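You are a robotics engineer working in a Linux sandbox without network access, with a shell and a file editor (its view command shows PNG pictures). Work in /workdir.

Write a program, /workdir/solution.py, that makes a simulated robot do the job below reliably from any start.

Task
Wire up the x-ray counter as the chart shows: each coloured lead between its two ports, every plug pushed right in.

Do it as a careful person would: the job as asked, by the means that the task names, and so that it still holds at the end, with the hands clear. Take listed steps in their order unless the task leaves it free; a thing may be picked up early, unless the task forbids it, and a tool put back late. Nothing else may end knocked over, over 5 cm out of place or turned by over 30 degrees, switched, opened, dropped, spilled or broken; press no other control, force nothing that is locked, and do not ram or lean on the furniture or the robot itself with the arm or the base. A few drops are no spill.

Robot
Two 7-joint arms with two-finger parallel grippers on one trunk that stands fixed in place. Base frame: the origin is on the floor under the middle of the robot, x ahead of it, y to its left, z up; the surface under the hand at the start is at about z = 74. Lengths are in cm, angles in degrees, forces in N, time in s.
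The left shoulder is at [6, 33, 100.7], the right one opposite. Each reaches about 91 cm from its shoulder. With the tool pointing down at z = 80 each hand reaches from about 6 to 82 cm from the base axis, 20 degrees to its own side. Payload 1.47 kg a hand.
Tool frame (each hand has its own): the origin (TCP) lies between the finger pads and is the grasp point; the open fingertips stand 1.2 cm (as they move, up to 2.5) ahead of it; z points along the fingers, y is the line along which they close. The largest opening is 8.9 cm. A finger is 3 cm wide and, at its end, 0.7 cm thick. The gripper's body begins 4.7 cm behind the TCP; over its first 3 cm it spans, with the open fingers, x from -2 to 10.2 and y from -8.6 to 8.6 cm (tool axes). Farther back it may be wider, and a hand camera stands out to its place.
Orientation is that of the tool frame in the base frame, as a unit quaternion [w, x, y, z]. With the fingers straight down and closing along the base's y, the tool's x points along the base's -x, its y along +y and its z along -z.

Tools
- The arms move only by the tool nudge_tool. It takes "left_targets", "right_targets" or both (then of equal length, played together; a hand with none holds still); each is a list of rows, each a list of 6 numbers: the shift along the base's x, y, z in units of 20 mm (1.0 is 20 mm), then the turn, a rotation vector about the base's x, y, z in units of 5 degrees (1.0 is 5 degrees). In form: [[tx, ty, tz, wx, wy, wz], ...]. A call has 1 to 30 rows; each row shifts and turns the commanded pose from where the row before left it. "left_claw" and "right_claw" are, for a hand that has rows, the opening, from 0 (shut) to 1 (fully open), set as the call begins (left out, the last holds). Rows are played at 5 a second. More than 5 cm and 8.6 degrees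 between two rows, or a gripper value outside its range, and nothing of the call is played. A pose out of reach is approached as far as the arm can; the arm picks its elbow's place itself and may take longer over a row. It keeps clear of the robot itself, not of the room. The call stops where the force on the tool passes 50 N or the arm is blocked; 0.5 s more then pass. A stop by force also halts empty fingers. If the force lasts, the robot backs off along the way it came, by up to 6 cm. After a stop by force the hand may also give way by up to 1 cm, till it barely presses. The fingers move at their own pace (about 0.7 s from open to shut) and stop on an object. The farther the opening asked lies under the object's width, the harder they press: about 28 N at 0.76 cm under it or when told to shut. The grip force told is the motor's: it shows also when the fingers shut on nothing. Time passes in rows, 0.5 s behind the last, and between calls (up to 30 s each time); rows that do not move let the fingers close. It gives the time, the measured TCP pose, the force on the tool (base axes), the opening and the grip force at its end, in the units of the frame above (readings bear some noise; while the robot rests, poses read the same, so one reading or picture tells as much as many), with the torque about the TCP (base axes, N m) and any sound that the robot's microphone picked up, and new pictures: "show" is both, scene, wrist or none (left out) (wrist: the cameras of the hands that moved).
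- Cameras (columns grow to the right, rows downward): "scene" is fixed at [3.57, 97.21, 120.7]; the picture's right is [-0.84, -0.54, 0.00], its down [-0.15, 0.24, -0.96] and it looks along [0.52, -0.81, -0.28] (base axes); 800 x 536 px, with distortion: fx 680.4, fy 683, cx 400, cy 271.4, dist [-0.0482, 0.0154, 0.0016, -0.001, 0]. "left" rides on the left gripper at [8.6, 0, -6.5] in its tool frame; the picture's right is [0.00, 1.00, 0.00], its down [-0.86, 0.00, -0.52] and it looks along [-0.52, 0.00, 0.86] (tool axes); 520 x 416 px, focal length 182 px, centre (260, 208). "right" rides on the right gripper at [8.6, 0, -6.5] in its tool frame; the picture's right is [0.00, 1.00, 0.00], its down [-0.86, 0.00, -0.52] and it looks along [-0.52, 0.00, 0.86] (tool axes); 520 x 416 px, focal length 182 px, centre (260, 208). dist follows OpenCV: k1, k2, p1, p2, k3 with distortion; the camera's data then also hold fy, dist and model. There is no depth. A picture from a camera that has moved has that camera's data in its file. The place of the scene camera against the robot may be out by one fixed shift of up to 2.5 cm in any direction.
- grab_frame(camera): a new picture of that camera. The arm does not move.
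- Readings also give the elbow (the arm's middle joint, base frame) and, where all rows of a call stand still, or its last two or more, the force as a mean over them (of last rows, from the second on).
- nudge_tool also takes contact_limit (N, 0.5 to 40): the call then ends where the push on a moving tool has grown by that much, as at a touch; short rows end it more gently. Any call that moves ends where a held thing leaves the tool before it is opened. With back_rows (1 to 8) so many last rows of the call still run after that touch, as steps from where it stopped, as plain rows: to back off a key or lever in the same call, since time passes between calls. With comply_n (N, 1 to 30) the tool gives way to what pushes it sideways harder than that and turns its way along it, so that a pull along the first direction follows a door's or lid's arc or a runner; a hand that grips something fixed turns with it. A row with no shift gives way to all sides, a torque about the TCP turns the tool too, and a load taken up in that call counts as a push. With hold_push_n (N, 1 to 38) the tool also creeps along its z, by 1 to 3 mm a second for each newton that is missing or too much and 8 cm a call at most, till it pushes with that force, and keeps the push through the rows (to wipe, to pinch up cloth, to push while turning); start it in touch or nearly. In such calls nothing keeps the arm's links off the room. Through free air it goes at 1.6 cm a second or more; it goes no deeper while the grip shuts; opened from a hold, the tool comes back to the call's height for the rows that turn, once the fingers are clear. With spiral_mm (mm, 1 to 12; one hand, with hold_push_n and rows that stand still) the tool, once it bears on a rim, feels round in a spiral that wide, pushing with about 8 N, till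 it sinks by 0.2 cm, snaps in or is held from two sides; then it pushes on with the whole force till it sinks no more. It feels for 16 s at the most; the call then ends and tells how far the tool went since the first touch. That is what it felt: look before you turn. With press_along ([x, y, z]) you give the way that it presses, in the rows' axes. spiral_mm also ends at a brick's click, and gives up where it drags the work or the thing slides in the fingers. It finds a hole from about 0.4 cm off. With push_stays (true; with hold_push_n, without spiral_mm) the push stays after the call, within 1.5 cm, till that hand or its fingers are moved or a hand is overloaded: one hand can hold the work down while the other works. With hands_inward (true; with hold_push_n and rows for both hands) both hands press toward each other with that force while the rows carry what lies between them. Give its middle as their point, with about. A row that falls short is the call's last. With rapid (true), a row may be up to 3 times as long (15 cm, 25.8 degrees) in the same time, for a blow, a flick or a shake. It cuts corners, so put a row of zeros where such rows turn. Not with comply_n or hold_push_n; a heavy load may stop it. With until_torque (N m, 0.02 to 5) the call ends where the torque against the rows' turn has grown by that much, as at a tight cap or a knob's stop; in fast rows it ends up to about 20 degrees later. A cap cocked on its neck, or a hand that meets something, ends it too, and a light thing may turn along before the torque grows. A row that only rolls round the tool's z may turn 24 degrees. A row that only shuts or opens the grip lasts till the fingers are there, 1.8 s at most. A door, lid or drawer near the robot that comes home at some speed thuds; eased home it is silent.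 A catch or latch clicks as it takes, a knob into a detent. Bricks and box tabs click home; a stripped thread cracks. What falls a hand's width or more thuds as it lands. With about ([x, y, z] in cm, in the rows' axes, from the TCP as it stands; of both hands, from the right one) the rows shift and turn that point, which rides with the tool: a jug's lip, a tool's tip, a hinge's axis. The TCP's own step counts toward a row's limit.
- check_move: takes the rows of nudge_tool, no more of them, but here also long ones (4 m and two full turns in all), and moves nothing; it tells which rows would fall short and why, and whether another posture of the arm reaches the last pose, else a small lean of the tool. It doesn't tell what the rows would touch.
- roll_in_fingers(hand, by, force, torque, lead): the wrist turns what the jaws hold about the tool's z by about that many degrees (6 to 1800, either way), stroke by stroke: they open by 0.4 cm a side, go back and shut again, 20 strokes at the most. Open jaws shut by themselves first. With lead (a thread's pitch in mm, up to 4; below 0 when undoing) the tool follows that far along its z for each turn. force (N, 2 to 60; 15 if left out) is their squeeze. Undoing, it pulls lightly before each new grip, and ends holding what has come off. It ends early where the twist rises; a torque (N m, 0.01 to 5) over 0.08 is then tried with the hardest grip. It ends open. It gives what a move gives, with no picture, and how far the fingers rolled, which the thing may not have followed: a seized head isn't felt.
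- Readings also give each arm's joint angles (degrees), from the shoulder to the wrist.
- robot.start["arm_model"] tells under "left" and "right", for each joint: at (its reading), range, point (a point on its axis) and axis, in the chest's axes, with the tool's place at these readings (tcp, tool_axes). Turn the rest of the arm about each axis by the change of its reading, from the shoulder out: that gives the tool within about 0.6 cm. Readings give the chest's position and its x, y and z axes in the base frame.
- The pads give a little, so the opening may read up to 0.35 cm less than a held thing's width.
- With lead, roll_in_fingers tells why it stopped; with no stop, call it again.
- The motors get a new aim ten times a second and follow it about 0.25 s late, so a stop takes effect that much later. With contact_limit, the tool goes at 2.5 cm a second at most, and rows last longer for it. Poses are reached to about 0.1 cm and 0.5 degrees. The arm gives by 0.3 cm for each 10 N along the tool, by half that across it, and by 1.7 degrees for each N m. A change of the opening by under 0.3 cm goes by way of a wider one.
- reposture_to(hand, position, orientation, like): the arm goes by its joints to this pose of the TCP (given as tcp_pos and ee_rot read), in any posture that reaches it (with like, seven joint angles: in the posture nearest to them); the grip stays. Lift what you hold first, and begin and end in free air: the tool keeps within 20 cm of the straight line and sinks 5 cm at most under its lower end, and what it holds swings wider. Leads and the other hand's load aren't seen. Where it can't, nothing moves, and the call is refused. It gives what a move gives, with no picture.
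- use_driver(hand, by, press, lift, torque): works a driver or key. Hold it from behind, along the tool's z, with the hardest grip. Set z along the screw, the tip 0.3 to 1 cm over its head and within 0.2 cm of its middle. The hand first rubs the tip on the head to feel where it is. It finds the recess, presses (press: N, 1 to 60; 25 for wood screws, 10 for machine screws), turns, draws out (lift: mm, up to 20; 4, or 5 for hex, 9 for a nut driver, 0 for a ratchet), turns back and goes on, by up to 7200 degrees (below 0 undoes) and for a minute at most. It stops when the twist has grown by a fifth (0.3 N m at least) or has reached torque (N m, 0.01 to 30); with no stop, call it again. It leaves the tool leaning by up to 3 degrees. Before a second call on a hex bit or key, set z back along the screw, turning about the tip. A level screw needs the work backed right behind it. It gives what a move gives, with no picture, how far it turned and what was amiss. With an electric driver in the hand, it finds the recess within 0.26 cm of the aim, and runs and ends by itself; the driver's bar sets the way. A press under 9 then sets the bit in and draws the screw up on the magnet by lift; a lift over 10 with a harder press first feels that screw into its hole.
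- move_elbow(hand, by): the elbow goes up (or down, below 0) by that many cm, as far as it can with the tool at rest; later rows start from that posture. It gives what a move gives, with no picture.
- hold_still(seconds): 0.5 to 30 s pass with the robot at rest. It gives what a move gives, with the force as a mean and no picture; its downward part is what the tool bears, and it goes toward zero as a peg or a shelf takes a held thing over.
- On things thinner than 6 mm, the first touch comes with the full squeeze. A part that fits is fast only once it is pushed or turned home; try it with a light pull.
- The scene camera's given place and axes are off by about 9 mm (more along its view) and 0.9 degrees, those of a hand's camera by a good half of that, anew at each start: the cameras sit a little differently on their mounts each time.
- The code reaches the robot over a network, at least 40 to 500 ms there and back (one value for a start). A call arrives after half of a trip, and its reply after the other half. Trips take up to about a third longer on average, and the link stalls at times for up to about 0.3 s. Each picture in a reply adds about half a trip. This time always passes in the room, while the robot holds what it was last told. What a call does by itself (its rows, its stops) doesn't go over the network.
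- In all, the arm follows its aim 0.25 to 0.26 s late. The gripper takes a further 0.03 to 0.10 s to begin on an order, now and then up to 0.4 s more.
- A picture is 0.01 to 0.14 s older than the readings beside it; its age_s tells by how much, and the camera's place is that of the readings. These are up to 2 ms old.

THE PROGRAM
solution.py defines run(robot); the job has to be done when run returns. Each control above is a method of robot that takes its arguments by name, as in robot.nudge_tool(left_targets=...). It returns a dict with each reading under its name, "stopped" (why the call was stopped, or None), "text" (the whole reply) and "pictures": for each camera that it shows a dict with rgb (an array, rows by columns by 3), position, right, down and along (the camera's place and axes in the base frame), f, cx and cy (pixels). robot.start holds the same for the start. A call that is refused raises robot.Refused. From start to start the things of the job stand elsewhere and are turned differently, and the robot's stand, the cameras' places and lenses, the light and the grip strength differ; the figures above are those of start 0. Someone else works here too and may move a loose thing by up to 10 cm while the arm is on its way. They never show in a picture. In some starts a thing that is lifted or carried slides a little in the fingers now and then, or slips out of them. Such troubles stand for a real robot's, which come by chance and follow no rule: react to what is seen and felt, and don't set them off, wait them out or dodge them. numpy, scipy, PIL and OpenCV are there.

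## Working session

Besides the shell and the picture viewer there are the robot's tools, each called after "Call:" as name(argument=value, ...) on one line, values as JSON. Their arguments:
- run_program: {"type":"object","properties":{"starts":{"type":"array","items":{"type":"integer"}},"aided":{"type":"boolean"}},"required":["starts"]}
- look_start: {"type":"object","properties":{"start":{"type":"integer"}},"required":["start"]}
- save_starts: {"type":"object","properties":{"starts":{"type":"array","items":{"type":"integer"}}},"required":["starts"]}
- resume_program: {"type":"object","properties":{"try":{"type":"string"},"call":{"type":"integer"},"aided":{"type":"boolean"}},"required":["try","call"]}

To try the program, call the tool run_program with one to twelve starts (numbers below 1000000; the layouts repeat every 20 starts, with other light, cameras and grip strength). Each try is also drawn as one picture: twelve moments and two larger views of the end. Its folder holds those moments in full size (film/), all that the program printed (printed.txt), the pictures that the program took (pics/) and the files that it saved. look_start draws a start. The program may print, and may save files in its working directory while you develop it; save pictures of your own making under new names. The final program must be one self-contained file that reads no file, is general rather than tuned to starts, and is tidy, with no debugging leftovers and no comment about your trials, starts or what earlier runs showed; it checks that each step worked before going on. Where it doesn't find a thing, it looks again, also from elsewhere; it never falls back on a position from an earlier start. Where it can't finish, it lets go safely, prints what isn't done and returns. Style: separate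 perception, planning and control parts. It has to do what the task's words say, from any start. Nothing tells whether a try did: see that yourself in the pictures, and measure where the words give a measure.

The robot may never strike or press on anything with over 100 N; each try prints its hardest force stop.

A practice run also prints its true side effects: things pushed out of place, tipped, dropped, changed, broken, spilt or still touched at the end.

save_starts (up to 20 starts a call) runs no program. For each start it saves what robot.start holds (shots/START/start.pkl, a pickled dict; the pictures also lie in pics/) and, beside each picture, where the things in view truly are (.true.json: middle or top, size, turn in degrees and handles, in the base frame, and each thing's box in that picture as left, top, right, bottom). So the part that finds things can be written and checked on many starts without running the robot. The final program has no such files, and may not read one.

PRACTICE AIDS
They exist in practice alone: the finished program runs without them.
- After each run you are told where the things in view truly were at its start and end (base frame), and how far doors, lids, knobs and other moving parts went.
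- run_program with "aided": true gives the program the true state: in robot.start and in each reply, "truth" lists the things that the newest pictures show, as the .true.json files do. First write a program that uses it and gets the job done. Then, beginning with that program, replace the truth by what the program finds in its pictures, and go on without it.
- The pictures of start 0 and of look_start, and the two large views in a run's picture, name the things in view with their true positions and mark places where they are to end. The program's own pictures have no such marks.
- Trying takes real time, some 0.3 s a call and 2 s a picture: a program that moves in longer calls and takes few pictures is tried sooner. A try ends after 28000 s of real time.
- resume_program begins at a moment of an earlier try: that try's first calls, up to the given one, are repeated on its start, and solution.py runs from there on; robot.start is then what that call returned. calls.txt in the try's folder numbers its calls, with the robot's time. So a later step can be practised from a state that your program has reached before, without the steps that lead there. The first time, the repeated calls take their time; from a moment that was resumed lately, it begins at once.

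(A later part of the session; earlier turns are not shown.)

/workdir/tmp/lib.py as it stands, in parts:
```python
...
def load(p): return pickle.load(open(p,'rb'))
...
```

View /workdir/tmp/a.png

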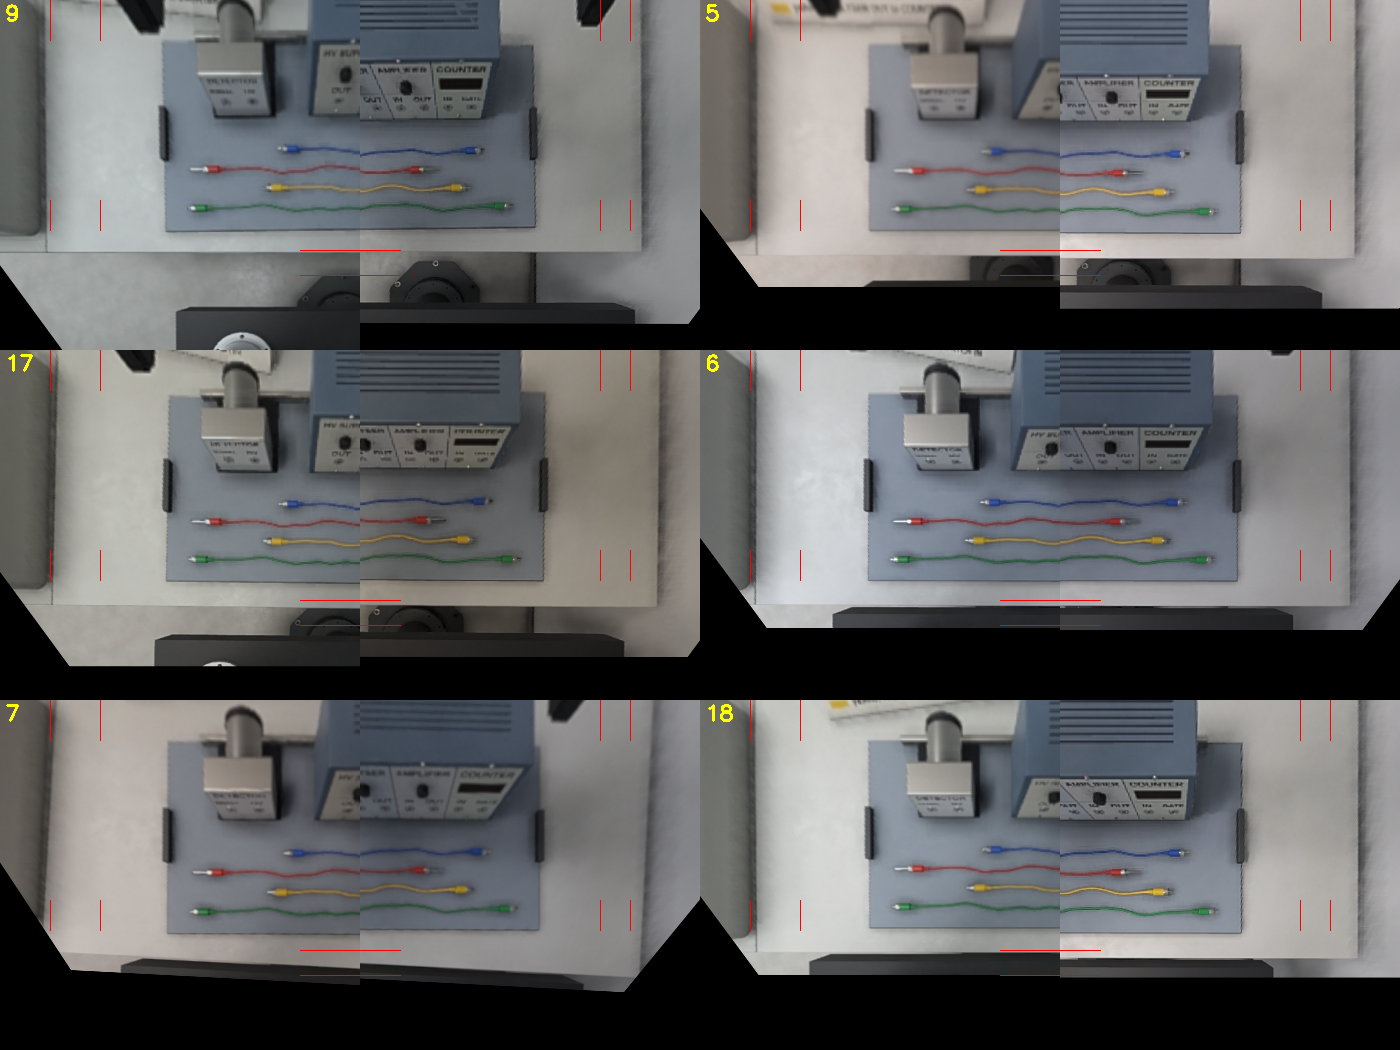

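```bash
cd /workdir && grep "calibrate right" runs/008_start9/log.txt | tail -1; grep " r n" runs/008_start9/log.txt | grep -o "ey-[0-9]*" | sort | uniq -c; grep -c leant runs/008_start9/log.txt; grep "leant" runs/008_start9/log.txt | cut -c1-200 | head -3; python - <<'E'
exec(open('/workdir/tmp/lib.py').read())
for s in range(20):
    T=json.load(open(glob.glob(f'shots/{s}/pics/*scene.true.json')[0]))
    T=T if isinstance(T,list) else T.get('things',T)
    b=[t for t in T if t['name']=='counter board'][0]; d=load(f'shots/{s}/start.pkl')
    print(s,{k:v for k,v in b.items() if k in('centre','top','turn','yaw')}, 'elbow',d['right_elbow'][1], 'tcp', d['right_tcp_pos'][1], d['left_tcp_pos'][1])
E
```

```text
# calibrate right [-0.1  -0.09 -1.33 -0.27  0.1   0.03] miss 0.05 [54.01  2.28 74.82] 0.72
      6 ey-14
      6 ey-19
      1 ey-20
      5 ey-22
      1 ey-23
      1 ey-24
      1 ey-25
      4 ey-26
      9 ey-27
      6 ey-28
      8 ey-29
     20 ey-30
      2 ey-31
     17 ey-32
      4 ey-33
      1 ey-35
      1 ey-36
0
0 {'centre': [46.3, 1.4, 75.4], 'yaw': -89.0} elbow -41.61 tcp -15.81 14.45
1 {'centre': [45.7, 1.4, 75.4], 'yaw': -90.0} elbow -44.27 tcp -17.74 13.15
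2 {'centre': [41.5, 2.0, 75.4], 'yaw': -90.0} elbow -43.11 tcp -15.96 15.35
3 {'centre': [46.5, 2.0, 75.4], 'yaw': -90.0} elbow -40.53 tcp -13.87 17.08
4 {'centre': [51.5, -3.0, 75.4], 'yaw': -90.0} elbow -42.59 tcp -15.96 12.32
5 {'centre': [46.5, 7.0, 75.4], 'yaw': -90.0} elbow -36.37 tcp -11.81 25.11
6 {'centre': [41.5, 2.0, 75.4], 'yaw': -90.0} elbow -40.87 tcp -15.58 14.31
7 {'centre': [43.2, 1.5, 75.4], 'yaw': -87.0} elbow -38.66 tcp -11.95 14.39Traceback (most recent call last):
  File "<stdin>", line 5, in <module>
IndexError: list index out of range
```

```bash
cd /workdir && sed -n 1,95p src/b_sockets.py; cp -r src src_009
```

```text
# ----------------------------------------------------------------------------------------------
# Perception: cameras
# ----------------------------------------------------------------------------------------------

def tool_pose(reply, hand):
    w, x, y, z = reply[hand + "_ee_rot"]
    return Pose(np.array(reply[hand + "_tcp_pos"], float),
                Rotation.from_quat([x, y, z, w]).as_matrix())


def camera_pose(picture):
    axes = np.array([picture["right"], picture["down"], picture["along"]], float).T
    return Pose(np.array(picture["position"], float), Rotation.from_matrix(axes).as_matrix())


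def small_pose(values):
    return Pose(np.array(values[:3]), Rotation.from_rotvec(values[3:], degrees=True).as_matrix())


class Eye:
    """A hand camera: its given place on the hand, and how far it truly sits from that."""

    def __init__(self, reply, hand):
        self.hand = hand
        self.mount = tool_pose(reply, hand).inverse() @ camera_pose(reply["pictures"][hand])
        self.error = np.zeros(6)
        self.neutral = np.zeros(2)


class View:
    """One picture of a hand camera, with the tool's pose at that moment."""

    def __init__(self, eye, reply):
        picture = reply["pictures"][eye.hand]
        self.eye = eye
        self.rgb = np.asarray(picture["rgb"])[:, :, :3].astype(np.float32)
        self.grey = self.rgb.mean(axis=2)
        self.f = float(picture["f"])
        self.centre = np.array([picture["cx"], picture["cy"]]) - 0.5
        self.tool = Pose(tool_pose(reply, eye.hand).p, camera_pose(picture).R @ eye.mount.R.T)
        self.opening = float(reply[eye.hand + "_gripper_width"])

    def camera(self, error=None):
        return self.tool @ self.eye.mount @ small_pose(self.eye.error if error is None else error)

    def project(self, points, camera=None):
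        """Pixels of base-frame points; those behind the camera land far outside the picture."""
        local = (camera or self.camera()).to_local(points)
        depth = local[..., 2:]
        pixels = local[..., :2] / np.maximum(depth, 0.5) * self.f + self.centre
        return np.where(depth > 0.5, pixels, -1e4)

    def rays(self, pixels):
        flat = (np.asarray(pixels, float) - self.centre) / self.f
        return np.concatenate([flat, np.ones_like(flat[..., :1])], axis=-1) @ self.camera().R.T

    def on_level(self, pixels, z):
        """Where the pixels' rays meet the height z, and the depth there."""
        rays, origin = self.rays(pixels), self.camera().p
        depth = (z - origin[2]) / np.minimum(rays[..., 2], -1e-3)
        return origin + rays * depth[..., None], depth

    def in_picture(self, pixels, margin=0):
        rows, columns = self.grey.shape
        return ((pixels >= margin) & (pixels <= np.array([columns, rows]) - 1 - margin)).all(-1)

    def sample(self, image, points, outside=0.0):
        """An image of this view's size, read at a grid of base-frame points."""
        pixels = self.project(points).astype(np.float32)
        return cv2.remap(image.astype(np.float32), pixels[..., 0], pixels[..., 1],
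                         cv2.INTER_LINEAR, borderValue=outside)


# ----------------------------------------------------------------------------------------------
# Perception: board, sockets and calibration
# ----------------------------------------------------------------------------------------------

def find_board(views):
    """A rough pose of the crate, from the front and side edges of the dark, bluish board."""
    step = 0.5
    depth, width = int(15 / step), int((BOARD_Y[1] - BOARD_Y[0]) / step)
    xs, ys = np.arange(0, 70, step), np.arange(-70, 75, step)
    grid = np.stack([*np.meshgrid(xs, ys, indexing="ij"), np.zeros((len(xs), len(ys)))], axis=-1)
    logs = [np.log(cv2.GaussianBlur(view.rgb, (0, 0), 1.0) + 10.0) for view in views]

    def edge(top, axis, sign):
        """From 0 to 1: how clearly the picture turns bluer and darker along this way."""
        change = sign * (np.roll(top, -2, axis) - np.roll(top, 2, axis))
        return np.clip(np.minimum((change[..., 2] - change[..., 0]) / 0.1, -change[..., 1] / 0.25), 0, 1)

    def along(edges, length, axis):
        return ndimage.uniform_filter1d(edges, length, axis, mode="constant", origin=-(length // 2))
```

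```bash
cd /workdir && ls && wc -l src/*.py && cat src/a_geometry.py
```

```text
__pycache__
dev
pics
runs
shots
solution.py
src
src_009
start0
tmp
  237 src/a_geometry.py
  242 src/b_sockets.py
   51 src/c2_chart.py
  244 src/c_plugs.py
  320 src/d_plan.py
  544 src/e_control.py
 1638 total
"""Wires up the x-ray counter: each coloured lead between the two ports that the chart joins.

Lengths are in cm, angles in degrees, forces in N. The file has four parts: the sizes of the
equipment and some geometry, perception, planning, and control.
"""
import functools
import itertools
from collections import Counter
from dataclasses import dataclass, replace

import cv2
import numpy as np
from scipy import ndimage
from scipy.optimize import least_squares
from scipy.spatial import ConvexHull
from scipy.spatial.transform import Rotation

# ----------------------------------------------------------------------------------------------
# Equipment and geometry
# ----------------------------------------------------------------------------------------------

HANDS = ("left", "right")
COLOURS = ("red", "green", "blue", "yellow")

TABLE_Z = 74.0
BOARD_THICKNESS = 0.8

# Each unit has a frame at the middle of its front panel's foot: x into the panel, y to the left.
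# The ports are listed from left to right, as on the chart, with their unit and their y.
PORTS = {
    "DETECTOR SIGNAL": ("detector", 2.3),
    "DETECTOR HV": ("detector", -2.3),
    "HV SUPPLY OUT": ("crate", 12.75),
    "ANALYSER IN": ("crate", 6.35),
    "ANALYSER OUT": ("crate", 2.15),
    "AMPLIFIER IN": ("crate", -2.15),
    "AMPLIFIER OUT": ("crate", -6.35),
    "COUNTER IN": ("crate", -10.65),
    "COUNTER GATE": ("crate", -14.85),
}
PORT_HEIGHT = 5.0
BOARD_X, BOARD_Y = (-21.5, 15.5), (-28.0, 46.0)  # in the crate's frame
DETECTOR_Y = 30.0  # where on the board the search for the detector begins

# Boxes (x range, y range, z range) in each unit's frame: its housing first, then knobs, foot, handles.
SOLIDS = {
    "crate": [((0, 14), (-18, 18), (0, 16)),
              *(((-1.2, 0), (y - 1.1, y + 1.1), (9.9, 12.1)) for y in (12.75, 4.25, -4.25)),
              *(((-8.2, 2.2), (y - 0.8, y + 0.8), (0, 2.0)) for y in (44.5, -26.5))],
    "detector": [((0, 13), (-4.5, 4.5), (0, 10.6)), ((-1, 13), (-6, 6), (0, 1.0))],
}

# A plug has its origin on its axis at the shoulder, which meets the panel when it is right in.
PLUG_RADIUS = 0.7
COLLAR_END, BARREL_END, BOOT_END = 0.8, 2.8, 4.0  # distances behind the shoulder
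BOOT_RADII = (0.4, 0.28)
CABLE_RADIUS = 0.225
PIN_LENGTH = {"red": 3.0, "green": 1.0, "blue": 1.0, "yellow": 1.0}

UP = np.array([0.0, 0.0, 1.0])


def turn(axis, angle):
    return Rotation.from_euler(axis, angle, degrees=True).as_matrix()


def wrap(angle):
    return (angle + 180.0) % 360.0 - 180.0


def unit(vector):
    return vector / np.linalg.norm(vector, axis=-1, keepdims=True)


def bearing(vector):
    return float(np.degrees(np.arctan2(vector[1], vector[0])))


def attitude(yaw, pitch=0.0, roll=0.0):
    """Axes of a thing whose x points along `yaw`, nose up by `pitch`, rolled about the level."""
    return turn("z", yaw) @ turn("x", roll) @ turn("y", -pitch)


def tool_attitude(yaw, tilt=0.0, roll=0.0):
    """Fingers down and leaning toward `yaw` by `tilt`, with the hand camera behind them."""
    return attitude(yaw, tilt, roll) @ np.diag([-1.0, 1.0, -1.0])


@dataclass(frozen=True)
class Pose:
    """A frame: its origin and its axes (as columns) in the frame that holds it."""
    p: np.ndarray
    R: np.ndarray

    def to_outer(self, points):
        return np.asarray(points, float) @ self.R.T + self.p

    def to_local(self, points):
        return (np.asarray(points, float) - self.p) @ self.R

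    def __matmul__(self, other):
        return Pose(self.to_outer(other.p), self.R @ other.R)

    def inverse(self):
        return Pose(-self.p @ self.R, self.R.T)

    def shifted(self, shift):
        return Pose(self.p + shift, self.R)

    @property
    def axis(self):
        return self.R[:, 0]

    @property
    def yaw(self):
        return bearing(self.axis)

    @property
    def pitch(self):
        return float(np.degrees(np.arcsin(np.clip(self.axis[2], -1.0, 1.0))))


def level_pose(x, y, z, yaw):
    return Pose(np.array([x, y, z], float), turn("z", yaw))


def port_in_unit(port):
    return np.array([0.0, PORTS[port][1], PORT_HEIGHT])


def ports_of(name):
    return [port for port, (owner, _) in PORTS.items() if owner == name]


@dataclass
class Rig:
    """Where the crate and the detector stand."""
    units: dict

    @property
    def crate(self):
        return self.units["crate"]

    @property
    def board_z(self):
        return self.crate.p[2]

    def port(self, port):
        """The pose of a plug that is right in this port."""
        owner = self.units[PORTS[port][0]]
        return Pose(owner.to_outer(port_in_unit(port)), owner.R)

    def y_of(self, pose):
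        """How far to the left of the crate's middle the pose is."""
        return float(self.crate.to_local(pose.p)[1])

    def covers(self, point):
        """Whether the point lies within a unit's housing, seen from above."""
        for name, ((xs, ys, _), *_) in SOLIDS.items():
            x, y, _ = self.units[name].to_local(point)
            if xs[0] < x < xs[1] and ys[0] < y < ys[1]:
                return True
        return False

    def floor_z(self, point):
        x, y, _ = self.crate.to_local(point)
        on_board = BOARD_X[0] < x < BOARD_X[1] and BOARD_Y[0] < y < BOARD_Y[1]
        return self.board_z - (0.0 if on_board else BOARD_THICKNESS)


FINGER_TIP, FINGER_HALF_WIDTH, FINGER_THICKNESS = 2.5, 1.55, 0.7
FULL_OPENING = 8.87


def corners(xs, ys, zs):
    return np.array(list(itertools.product(xs, ys, zs)), float)


def finger_parts(opening):
    """Convex pieces of the two fingers in the tool's frame, each given by its corners."""
    inner = opening / 2
    knuckle = min(5.15 + inner, 8.6)
    tip = FINGER_TIP - 1.3 * max(0.0, (opening - 3.0) / (FULL_OPENING - 3.0)) ** 2
    width = (-FINGER_HALF_WIDTH, FINGER_HALF_WIDTH)
    one = [corners(width, (inner, inner + FINGER_THICKNESS), (tip - 4.0, tip)),
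           corners(width, (inner + FINGER_THICKNESS, inner + 1.3), (tip - 4.0, tip - 1.2)),
           np.vstack([corners((-0.9, 0.9), (inner + 0.5, inner + 2.4), (tip - 2.8,)),
                      corners((-0.9, 0.9), (1.0, knuckle), (-4.7,))])]
    return one + [part * [1, -1, 1] for part in one]


def body_parts():
    """Convex pieces of the gripper's body, its camera and the wrist, in the tool's frame."""
    ring = np.radians(np.arange(0, 360, 30))
    wrist = np.array([(6.0 * np.cos(a), 6.0 * np.sin(a), z) for a in ring for z in (-15.0, -24.0)])
    camera = [(x, y, z) for x, z in ((9.9, -6.7), (11.1, -8.7), (8.6, -10.2), (7.5, -8.2))
              for y in (-1.4, 1.4)]
    return [corners((-2.3, 2.3), (-5.1, 5.1), (-4.7, -8.0)),
            np.vstack([corners((-2.3, 2.3), (-5.1, 5.1), (-8.0,)),
                       corners((-3.4, 3.4), (-5.1, 5.1), (-14.0,))]),
            corners((-5.5, -3.3), (-1.7, 1.7), (-8.1, -11.8)), np.array(camera), wrist]


@dataclass(frozen=True)
class Grip:
    """How a plug sits in the fingers: the TCP's place behind its shoulder and over its axis."""
    setback: float
    height: float
    tilt: float

    @classmethod
    def between(cls, tool, plug):
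        """The grip that results when the fingers shut on the plug and bring it to their middle."""
        x, _, z = tool.to_local(plug.p)
        along = plug.axis @ tool.R
        tilt = np.arctan2(along[2], -along[0])
        return cls(float(z * np.sin(tilt) - x * np.cos(tilt)), float(z * np.cos(tilt) + x * np.sin(tilt)),
                   float(np.degrees(tilt)))

    @property
    def tool_in_plug(self):
        return Pose(np.array([-self.setback, 0.0, self.height]), tool_attitude(0.0, self.tilt))

    @property
    def plug_in_tool(self):
        return self.tool_in_plug.inverse()

    @property
    def bite(self):
        """How far the fingers' lowest corner reaches past the plug's axis."""
        tilt = np.radians(self.tilt)
        return FINGER_TIP * np.cos(tilt) + FINGER_HALF_WIDTH * abs(np.sin(tilt)) - self.height

    @property
    def suits_plugging(self):
        """Whether the grip is firm, and the hand stays off the panel with the plug right in."""
        return self.bite > 0.3 and self.tilt > 13.0 and 2.3 < self.setback < 3.0
```

```bash
cd /workdir && cat src/d_plan.py
```

```text
# ----------------------------------------------------------------------------------------------
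# Planning: room for the hand
# ----------------------------------------------------------------------------------------------

SIDE = {"left": 1.0, "right": -1.0}
TRAVEL_HEIGHT = 10.5  # of the TCP over the board: the fingers then pass over every lead
GRIP_TILT, GRIP_SETBACK = 16.0, 2.6
FLOOR_GAP = 0.07


def surface_points(part, spacing):
    points = []
    for a, b, c in part[ConvexHull(part).simplices]:
        n = int(np.ceil(max(np.linalg.norm(b - a), np.linalg.norm(c - a), np.linalg.norm(c - b)) / spacing))
        points += [a + (b - a) * i / n + (c - a) * j / n for i in range(n + 1) for j in range(n + 1 - i)]
    cells = np.unique(np.round(np.array(points) / spacing), axis=0, return_index=True)[1]
    return np.vstack([part, np.array(points)[cells]])


@functools.lru_cache(maxsize=None)
def body_points():
    return np.vstack([surface_points(part, 1.1) for part in body_parts()])


@functools.lru_cache(maxsize=None)
def hand_points(opening):
    return np.vstack([body_points(), *(surface_points(part, 0.7) for part in finger_parts(opening))])


def plug_points(colour, grip):
    ring = np.c_[np.zeros(len(RING)), PLUG_RADIUS * RING][::3]
    points = np.vstack([ring, ring - [BARREL_END, 0, 0], [[PIN_LENGTH[colour], 0, 0]]])
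    return grip.plug_in_tool.to_outer(points)


class Room:
    """What the hand must keep clear of: the units, their knobs, the handles and seated plugs."""

    def __init__(self, rig, seated_ports):
        self.rig = rig
        self.boxes = {name: list(boxes) for name, boxes in SOLIDS.items()}
        for port in seated_ports:
            name, y = PORTS[port]
            self.boxes[name].append(((-5.5, 0), (y - 0.7, y + 0.7), (PORT_HEIGHT - 0.7, PORT_HEIGHT + 0.7)))

    def clearance(self, tool, points):
        least = np.inf
        for name, boxes in self.boxes.items():
            local = (self.rig.units[name].inverse() @ tool).to_outer(points)[:, None]
            boxes = np.array(boxes)
            gaps = np.maximum(boxes[..., 0] - local, local - boxes[..., 1])
            distance = np.linalg.norm(np.maximum(gaps, 0), axis=-1) + np.minimum(gaps.max(axis=-1), 0)
            least = min(least, distance.min())
        return float(least)


def wrist_angles(hand, pose):
    """Yaw, tilt and roll of the tool, the yaw counted within the turn that this wrist allows."""
    yaw, roll, pitch = Rotation.from_matrix(pose.R @ tool_attitude(0).T).as_euler("ZXY", degrees=True)
    middle = 110.0 * SIDE[hand]
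    return np.array([middle + wrap(yaw - middle), -pitch, roll])


def between(hand, start, goal, step, angle):
    """Poses on the straight way from start (left out) to goal, at most a step and an angle apart."""
    first, last = wrist_angles(hand, start), wrist_angles(hand, goal)
    count = max(1, int(np.ceil(np.linalg.norm(goal.p - start.p) / step)),
                int(np.ceil(1.1 * np.linalg.norm(last - first) / angle)))
    return [Pose(start.p + (goal.p - start.p) * k / count, tool_attitude(*(first + (last - first) * k / count)))
            for k in range(1, count + 1)]


def plan_route(room, hand, start, goal, points):
    """Waypoints to the goal: straight if there is room, else by way of the front or over the top."""
    crate = room.rig.crate

    def out(pose, distance):
        return pose.shifted(crate.axis * min(0.0, -distance - crate.to_local(pose.p)[0]))

    def up(pose):
        return pose.shifted(UP * max(0.0, room.rig.board_z + 22.0 - pose.p[2]))

    def spare(route):
        """The least room on the way, less a margin that narrows near tight ends."""
        least = np.inf
        for a, b in zip([start] + route, route):
            for pose in between(hand, a, b, 1.5, 7.0):
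                margin = min(1.5, *(gap - 0.1 + 0.15 * np.linalg.norm(pose.p - end.p) for end, gap in ends))
                least = min(least, room.clearance(pose, points) - margin)
        return least

    ends = [(pose, room.clearance(pose, points)) for pose in (start, goal)]
    routes = [[goal], [out(goal, 10), goal], [out(start, 11), out(goal, 11), goal],
              [out(start, 14), out(goal, 14), goal], [up(start), up(goal), goal],
              [out(start, 12), up(out(start, 12)), up(out(goal, 12)), out(goal, 12), goal]]
    spares = []
    for route in routes:
        spares.append(spare(route))
        if spares[-1] >= 0:
            return route
    return routes[int(np.argmax(spares))]


def aim_camera(eye, target, distance, yaw, tilt, roll=0.0, aside=26.0):
    """The tool's pose that sees the target `aside` degrees from the fingers' direction."""
    axes = tool_attitude(yaw, tilt, roll)
    sight = axes @ np.array([-np.sin(np.radians(aside)), 0.0, np.cos(np.radians(aside))])
    return Pose(target - distance * sight - axes @ eye.mount.p, axes)


def survey_poses(eye, crate, y):
    """Views of the panels from several sides, from which the camera's true place follows."""
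    side, target = SIDE[eye.hand], crate.to_outer([0.0, y, PORT_HEIGHT])
    return [aim_camera(eye, target, distance, crate.yaw + side * yaw, tilt, side * roll)
            for distance, yaw, tilt, roll in ((28, 0, 22, 0), (20, -15, 39, 20), (21, 30, 34, -20), (25, 0, 8, 0))]


def parking_pose(hand, crate, work_y):
    """Over its own end of the board, out of the way of the other hand, which works at `work_y`."""
    y = max(44.0, work_y + 30.0) if hand == "left" else -26.0
    crowded = abs(y - work_y) < 27.0
    return Pose(crate.to_outer([-22.0 if crowded else -15.0, y, 34.0 if crowded else 23.0]),
                tool_attitude(crate.yaw + 30.0 * SIDE[hand]))


def chart_poses(eye, crate):
    """Views over the units of the back of the table, where a chart can stand."""
    return [aim_camera(eye, crate.to_outer([30.0, y, 17.0]), distance, crate.yaw + yaw, 42.0, aside=18.0)
            for y, distance, yaw in ((42, 40, 12), (36, 48, 0), (50, 38, 25), (15, 46, -10), (-10, 50, -25))]


def overview_pose(eye, crate, y, x=-14.0):
    """From high above: the board's front part and the plugs in the panels."""
    return aim_camera(eye, crate.to_outer([x, y, 0.0]), 29.0, crate.yaw, -10.0, aside=10.0)


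def plug_view_pose(room, eye, plug, opening, sideways):
    """A pose from which the camera looks down on the plug from that far to its freer side."""
    middle, outward = barrel_middle(plug), -room.rig.crate.axis
    across = plug.R[:, 1] * np.sign(plug.R[:, 1] @ (outward + 0.2 * SIDE[eye.hand] * room.rig.crate.R[:, 1]))
    poses = [aim_camera(eye, middle + sideways * across + back * outward, height, plug.yaw, 0.0, aside=0.0)
             for height, back in ((17, 0), (17, 2), (17, 4), (18, 7), (22, 4), (28, 0))]
    return next((pose for pose in poses if room.clearance(pose, hand_points(opening)) > 1.0), poses[-1])


# ----------------------------------------------------------------------------------------------
# Planning: grasps
# ----------------------------------------------------------------------------------------------

@dataclass(frozen=True)
class Grasp:
    tool: Pose
    opening: float
    grip: Grip
    cost: float

    def lifted(self, height):
        """The pose from which the fingers come down beside the plug."""
        return self.tool.shifted(height * unit(self.tool.R @ self.grip.plug_in_tool.R[:, 2]))


def grasp_pose(plug, floor, setback, tilt, roll, opening, gap):
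    """The tool's pose round the plug, as deep as the floor lets the open fingers go."""
    frame = Pose(plug.p, plug.R @ turn("x", roll))
    deepest = Grip(setback, 0.0, tilt).bite - 0.66
    tool = frame @ Grip(setback, deepest, tilt).tool_in_plug
    lowest = tool.to_outer(np.vstack(finger_parts(opening)))[:, 2].min()
    return tool.shifted(frame.R[:, 2] * max(0.0, floor + gap - lowest) / frame.R[2, 2])


def plan_grasp(room, colour, plug, view):
    """The best grasp of a loose plug that touches no unit and catches no other lead, or None."""
    floor = room.rig.floor_z(barrel_middle(plug))
    away = 1.0 if plug.R[:, 1] @ room.rig.crate.axis > 0 else -1.0
    others = [other for other in COLOURS if other != colour]
    options = []
    for setback, opening, gap in itertools.product((GRIP_SETBACK, 2.0, 1.4, 3.2), (2.5, 2.0), (FLOOR_GAP, 0.48)):
        reach = opening / 2 + FINGER_THICKNESS + 0.1
        under = (-setback - 1.0, -setback + 0.7)
        caught = lead_cover(view, plug, (-setback - 1.0, -setback + 2.2), (-0.5, 0.5), plug.p[2] + 0.7, others)
        if gap == FLOOR_GAP:
            caught += sum(lead_cover(view, plug, under, ys, floor + CABLE_RADIUS)
                          for ys in ((-reach, -0.95), (0.95, reach)))
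        for tilt, roll in itertools.product((GRIP_TILT, 24.0, 32.0, 6.0), (0, 3, 5, 8, 12, 17, 22, -5, -12)):
            tool = grasp_pose(plug, floor, setback, tilt, away * roll, opening, gap)
            grasp = Grasp(tool, opening, Grip.between(tool, plug), 0.0)
            cost = (10.0 * caught + 3.0 * (not grasp.grip.suits_plugging) - 3.0 * grasp.grip.bite + 0.02 * abs(roll)
                    + 0.04 * abs(tilt - GRIP_TILT) + 0.3 * abs(setback - GRIP_SETBACK) - 0.4 * opening)
            if grasp.grip.bite > 0.1:
                options.append(replace(grasp, cost=cost))
    for grasp in sorted(options, key=lambda option: option.cost):
        points = hand_points(grasp.opening)
        if (grasp.tool.to_outer(body_points())[:, 2].min() > floor + 2.0
                and all(room.clearance(grasp.lifted(h), points) > 0.35 for h in (0.0, 1.5, 3.0))):
            return grasp
    return None


def rise_pose(room, pose, points):
    """Where to go from a low pose to reach the travelling height: up, and outward if need be."""
    rise = UP * max(0.0, room.rig.board_z + TRAVEL_HEIGHT - pose.p[2])
    start = min(room.clearance(pose, points), 0.8) - 0.1

    def spare(goal):
        return min(room.clearance(pose.shifted((goal.p - pose.p) * k / 6), points) for k in range(1, 7))

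    goals = [pose.shifted(rise - outward * room.rig.crate.axis) for outward in (0.0, 1.0, 2.0, 3.5, 6.0)]
    return next((goal for goal in goals if spare(goal) >= start), max(goals, key=spare))


def plugging_pose(port, grip, gap):
    """The tool's pose with the plug in line with the port and its shoulder `gap` short of it."""
    return (port @ grip.tool_in_plug).shifted(-gap * port.axis)


def pressing_pose(port, gap):
    """The tool's pose with the fingers' front corners astride the boot, `gap` behind a seated barrel."""
    corner = tool_attitude(0.0, GRIP_TILT) @ [-FINGER_HALF_WIDTH, 0.0, FINGER_TIP]
    return plugging_pose(port, Grip(BARREL_END + corner[0], -corner[2], GRIP_TILT), gap)


def plan_resting_place(rig, view, colour, y):
    """A pose on the board near `y`, facing the panels and clear of the other leads."""
    others = [other for other in COLOURS if other != colour]

    def place(x, shift):
        return rig.crate @ level_pose(x, y + shift, PLUG_RADIUS, 0.0)

    def cost(spot):
        cover = lead_cover(view, place(*spot), (-6.0, PIN_LENGTH[colour]), (-2.2, 2.2), rig.board_z + 0.3, others)
        return cover + 0.05 * abs(spot[0] + 9.0) + 0.05 * abs(spot[1])

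    return place(*min(itertools.product((-7.0, -9.0, -11.0, -13.0), np.arange(-6.0, 6.1, 1.5)), key=cost))


# ----------------------------------------------------------------------------------------------
# Planning: the order of the work
# ----------------------------------------------------------------------------------------------

# Along the crate's y: where each hand can pick a plug up, and where it can push one in.
PICKING_RANGE = {"left": (-24.0, 60.0), "right": (-36.0, 34.0)}
PLUGGING_RANGE = {"left": (-9.0, 45.0), "right": (-30.0, 22.0)}


def within(value, bounds):
    return min(bounds) < value < max(bounds)


def other_hand(hand):
    return HANDS[1 - HANDS.index(hand)]


def nearer_hand(y):
    return "left" if y > 5.0 else "right"


@dataclass(frozen=True, eq=False)
class Errand:
    """A loose plug and the port it belongs in, with their places along the crate's y."""
    colour: str
    plug: Pose
    port: str
    plug_y: float
    port_y: float
    hand: str


def choose_hand(rig, plug, port_y):
    """The hand that reaches the plug, turns it the short way toward the panels, and reaches the port."""
    yaw = wrap(plug.yaw - rig.crate.yaw)
    return min(HANDS, key=lambda hand: (not within(rig.y_of(plug), PICKING_RANGE[hand]),
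                                        within(SIDE[hand] * yaw, (-150.0, -20.0)),
                                        hand != nearer_hand(port_y)))


def list_errands(rig, colour, ports, plugs):
    """Pairs a lead's loose plugs with its empty ports so that its ends do not cross."""
    def errand(plug, port):
        port_y = rig.y_of(rig.port(port))
        return Errand(colour, plug, port, rig.y_of(plug), port_y, choose_hand(rig, plug, port_y))

    pairings = ([errand(*pair) for pair in zip(plugs, order)] for order in itertools.permutations(ports))
    return min(pairings, key=lambda errands: sum((e.plug_y - e.port_y) ** 2 for e in errands))


def snags(errand, errands):
    """How many other plugs would have to be carried across this cable once it hangs from its port."""
    return sum(other.colour != errand.colour and within(errand.port_y, (other.plug_y, other.port_y))
               for other in errands)


def total_snags(errands):
    """The snags that are left when the errands are done in the best order."""
    if not errands:
        return 0
    first = min(errands, key=lambda errand: snags(errand, errands))
    return snags(first, errands) + total_snags([errand for errand in errands if errand is not first])


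def plan_drag(errands):
    """A plug and the shift along y by which to draw its whole lead out of the others' way, or None."""
    best = (total_snags(errands), 0.0, None)
    for pulled, trailing in itertools.permutations(errands, 2):
        way = np.sign(pulled.plug_y - trailing.plug_y)
        shift = trailing.port_y - 1.5 * way - trailing.plug_y
        if (pulled.colour == trailing.colour and shift * way > 3.0
                and within(pulled.plug_y + shift, PICKING_RANGE[pulled.hand])):
            after = [replace(e, plug_y=e.plug_y + shift * (e.colour == pulled.colour)) for e in errands]
            if (total_snags(after), abs(shift)) < best[:2]:
                best = (total_snags(after), abs(shift), (pulled, shift))
    return best[2]


def next_errand(errands, failures, hand):
    """One that snags least; among those the light detector comes last, and the hand at work goes on."""
    return min(errands, key=lambda errand: (failures[errand.port] // 4, snags(errand, errands),
                                            PORTS[errand.port][0] == "detector", errand.hand != hand,
                                            -abs(errand.plug_y - errand.port_y)))
```

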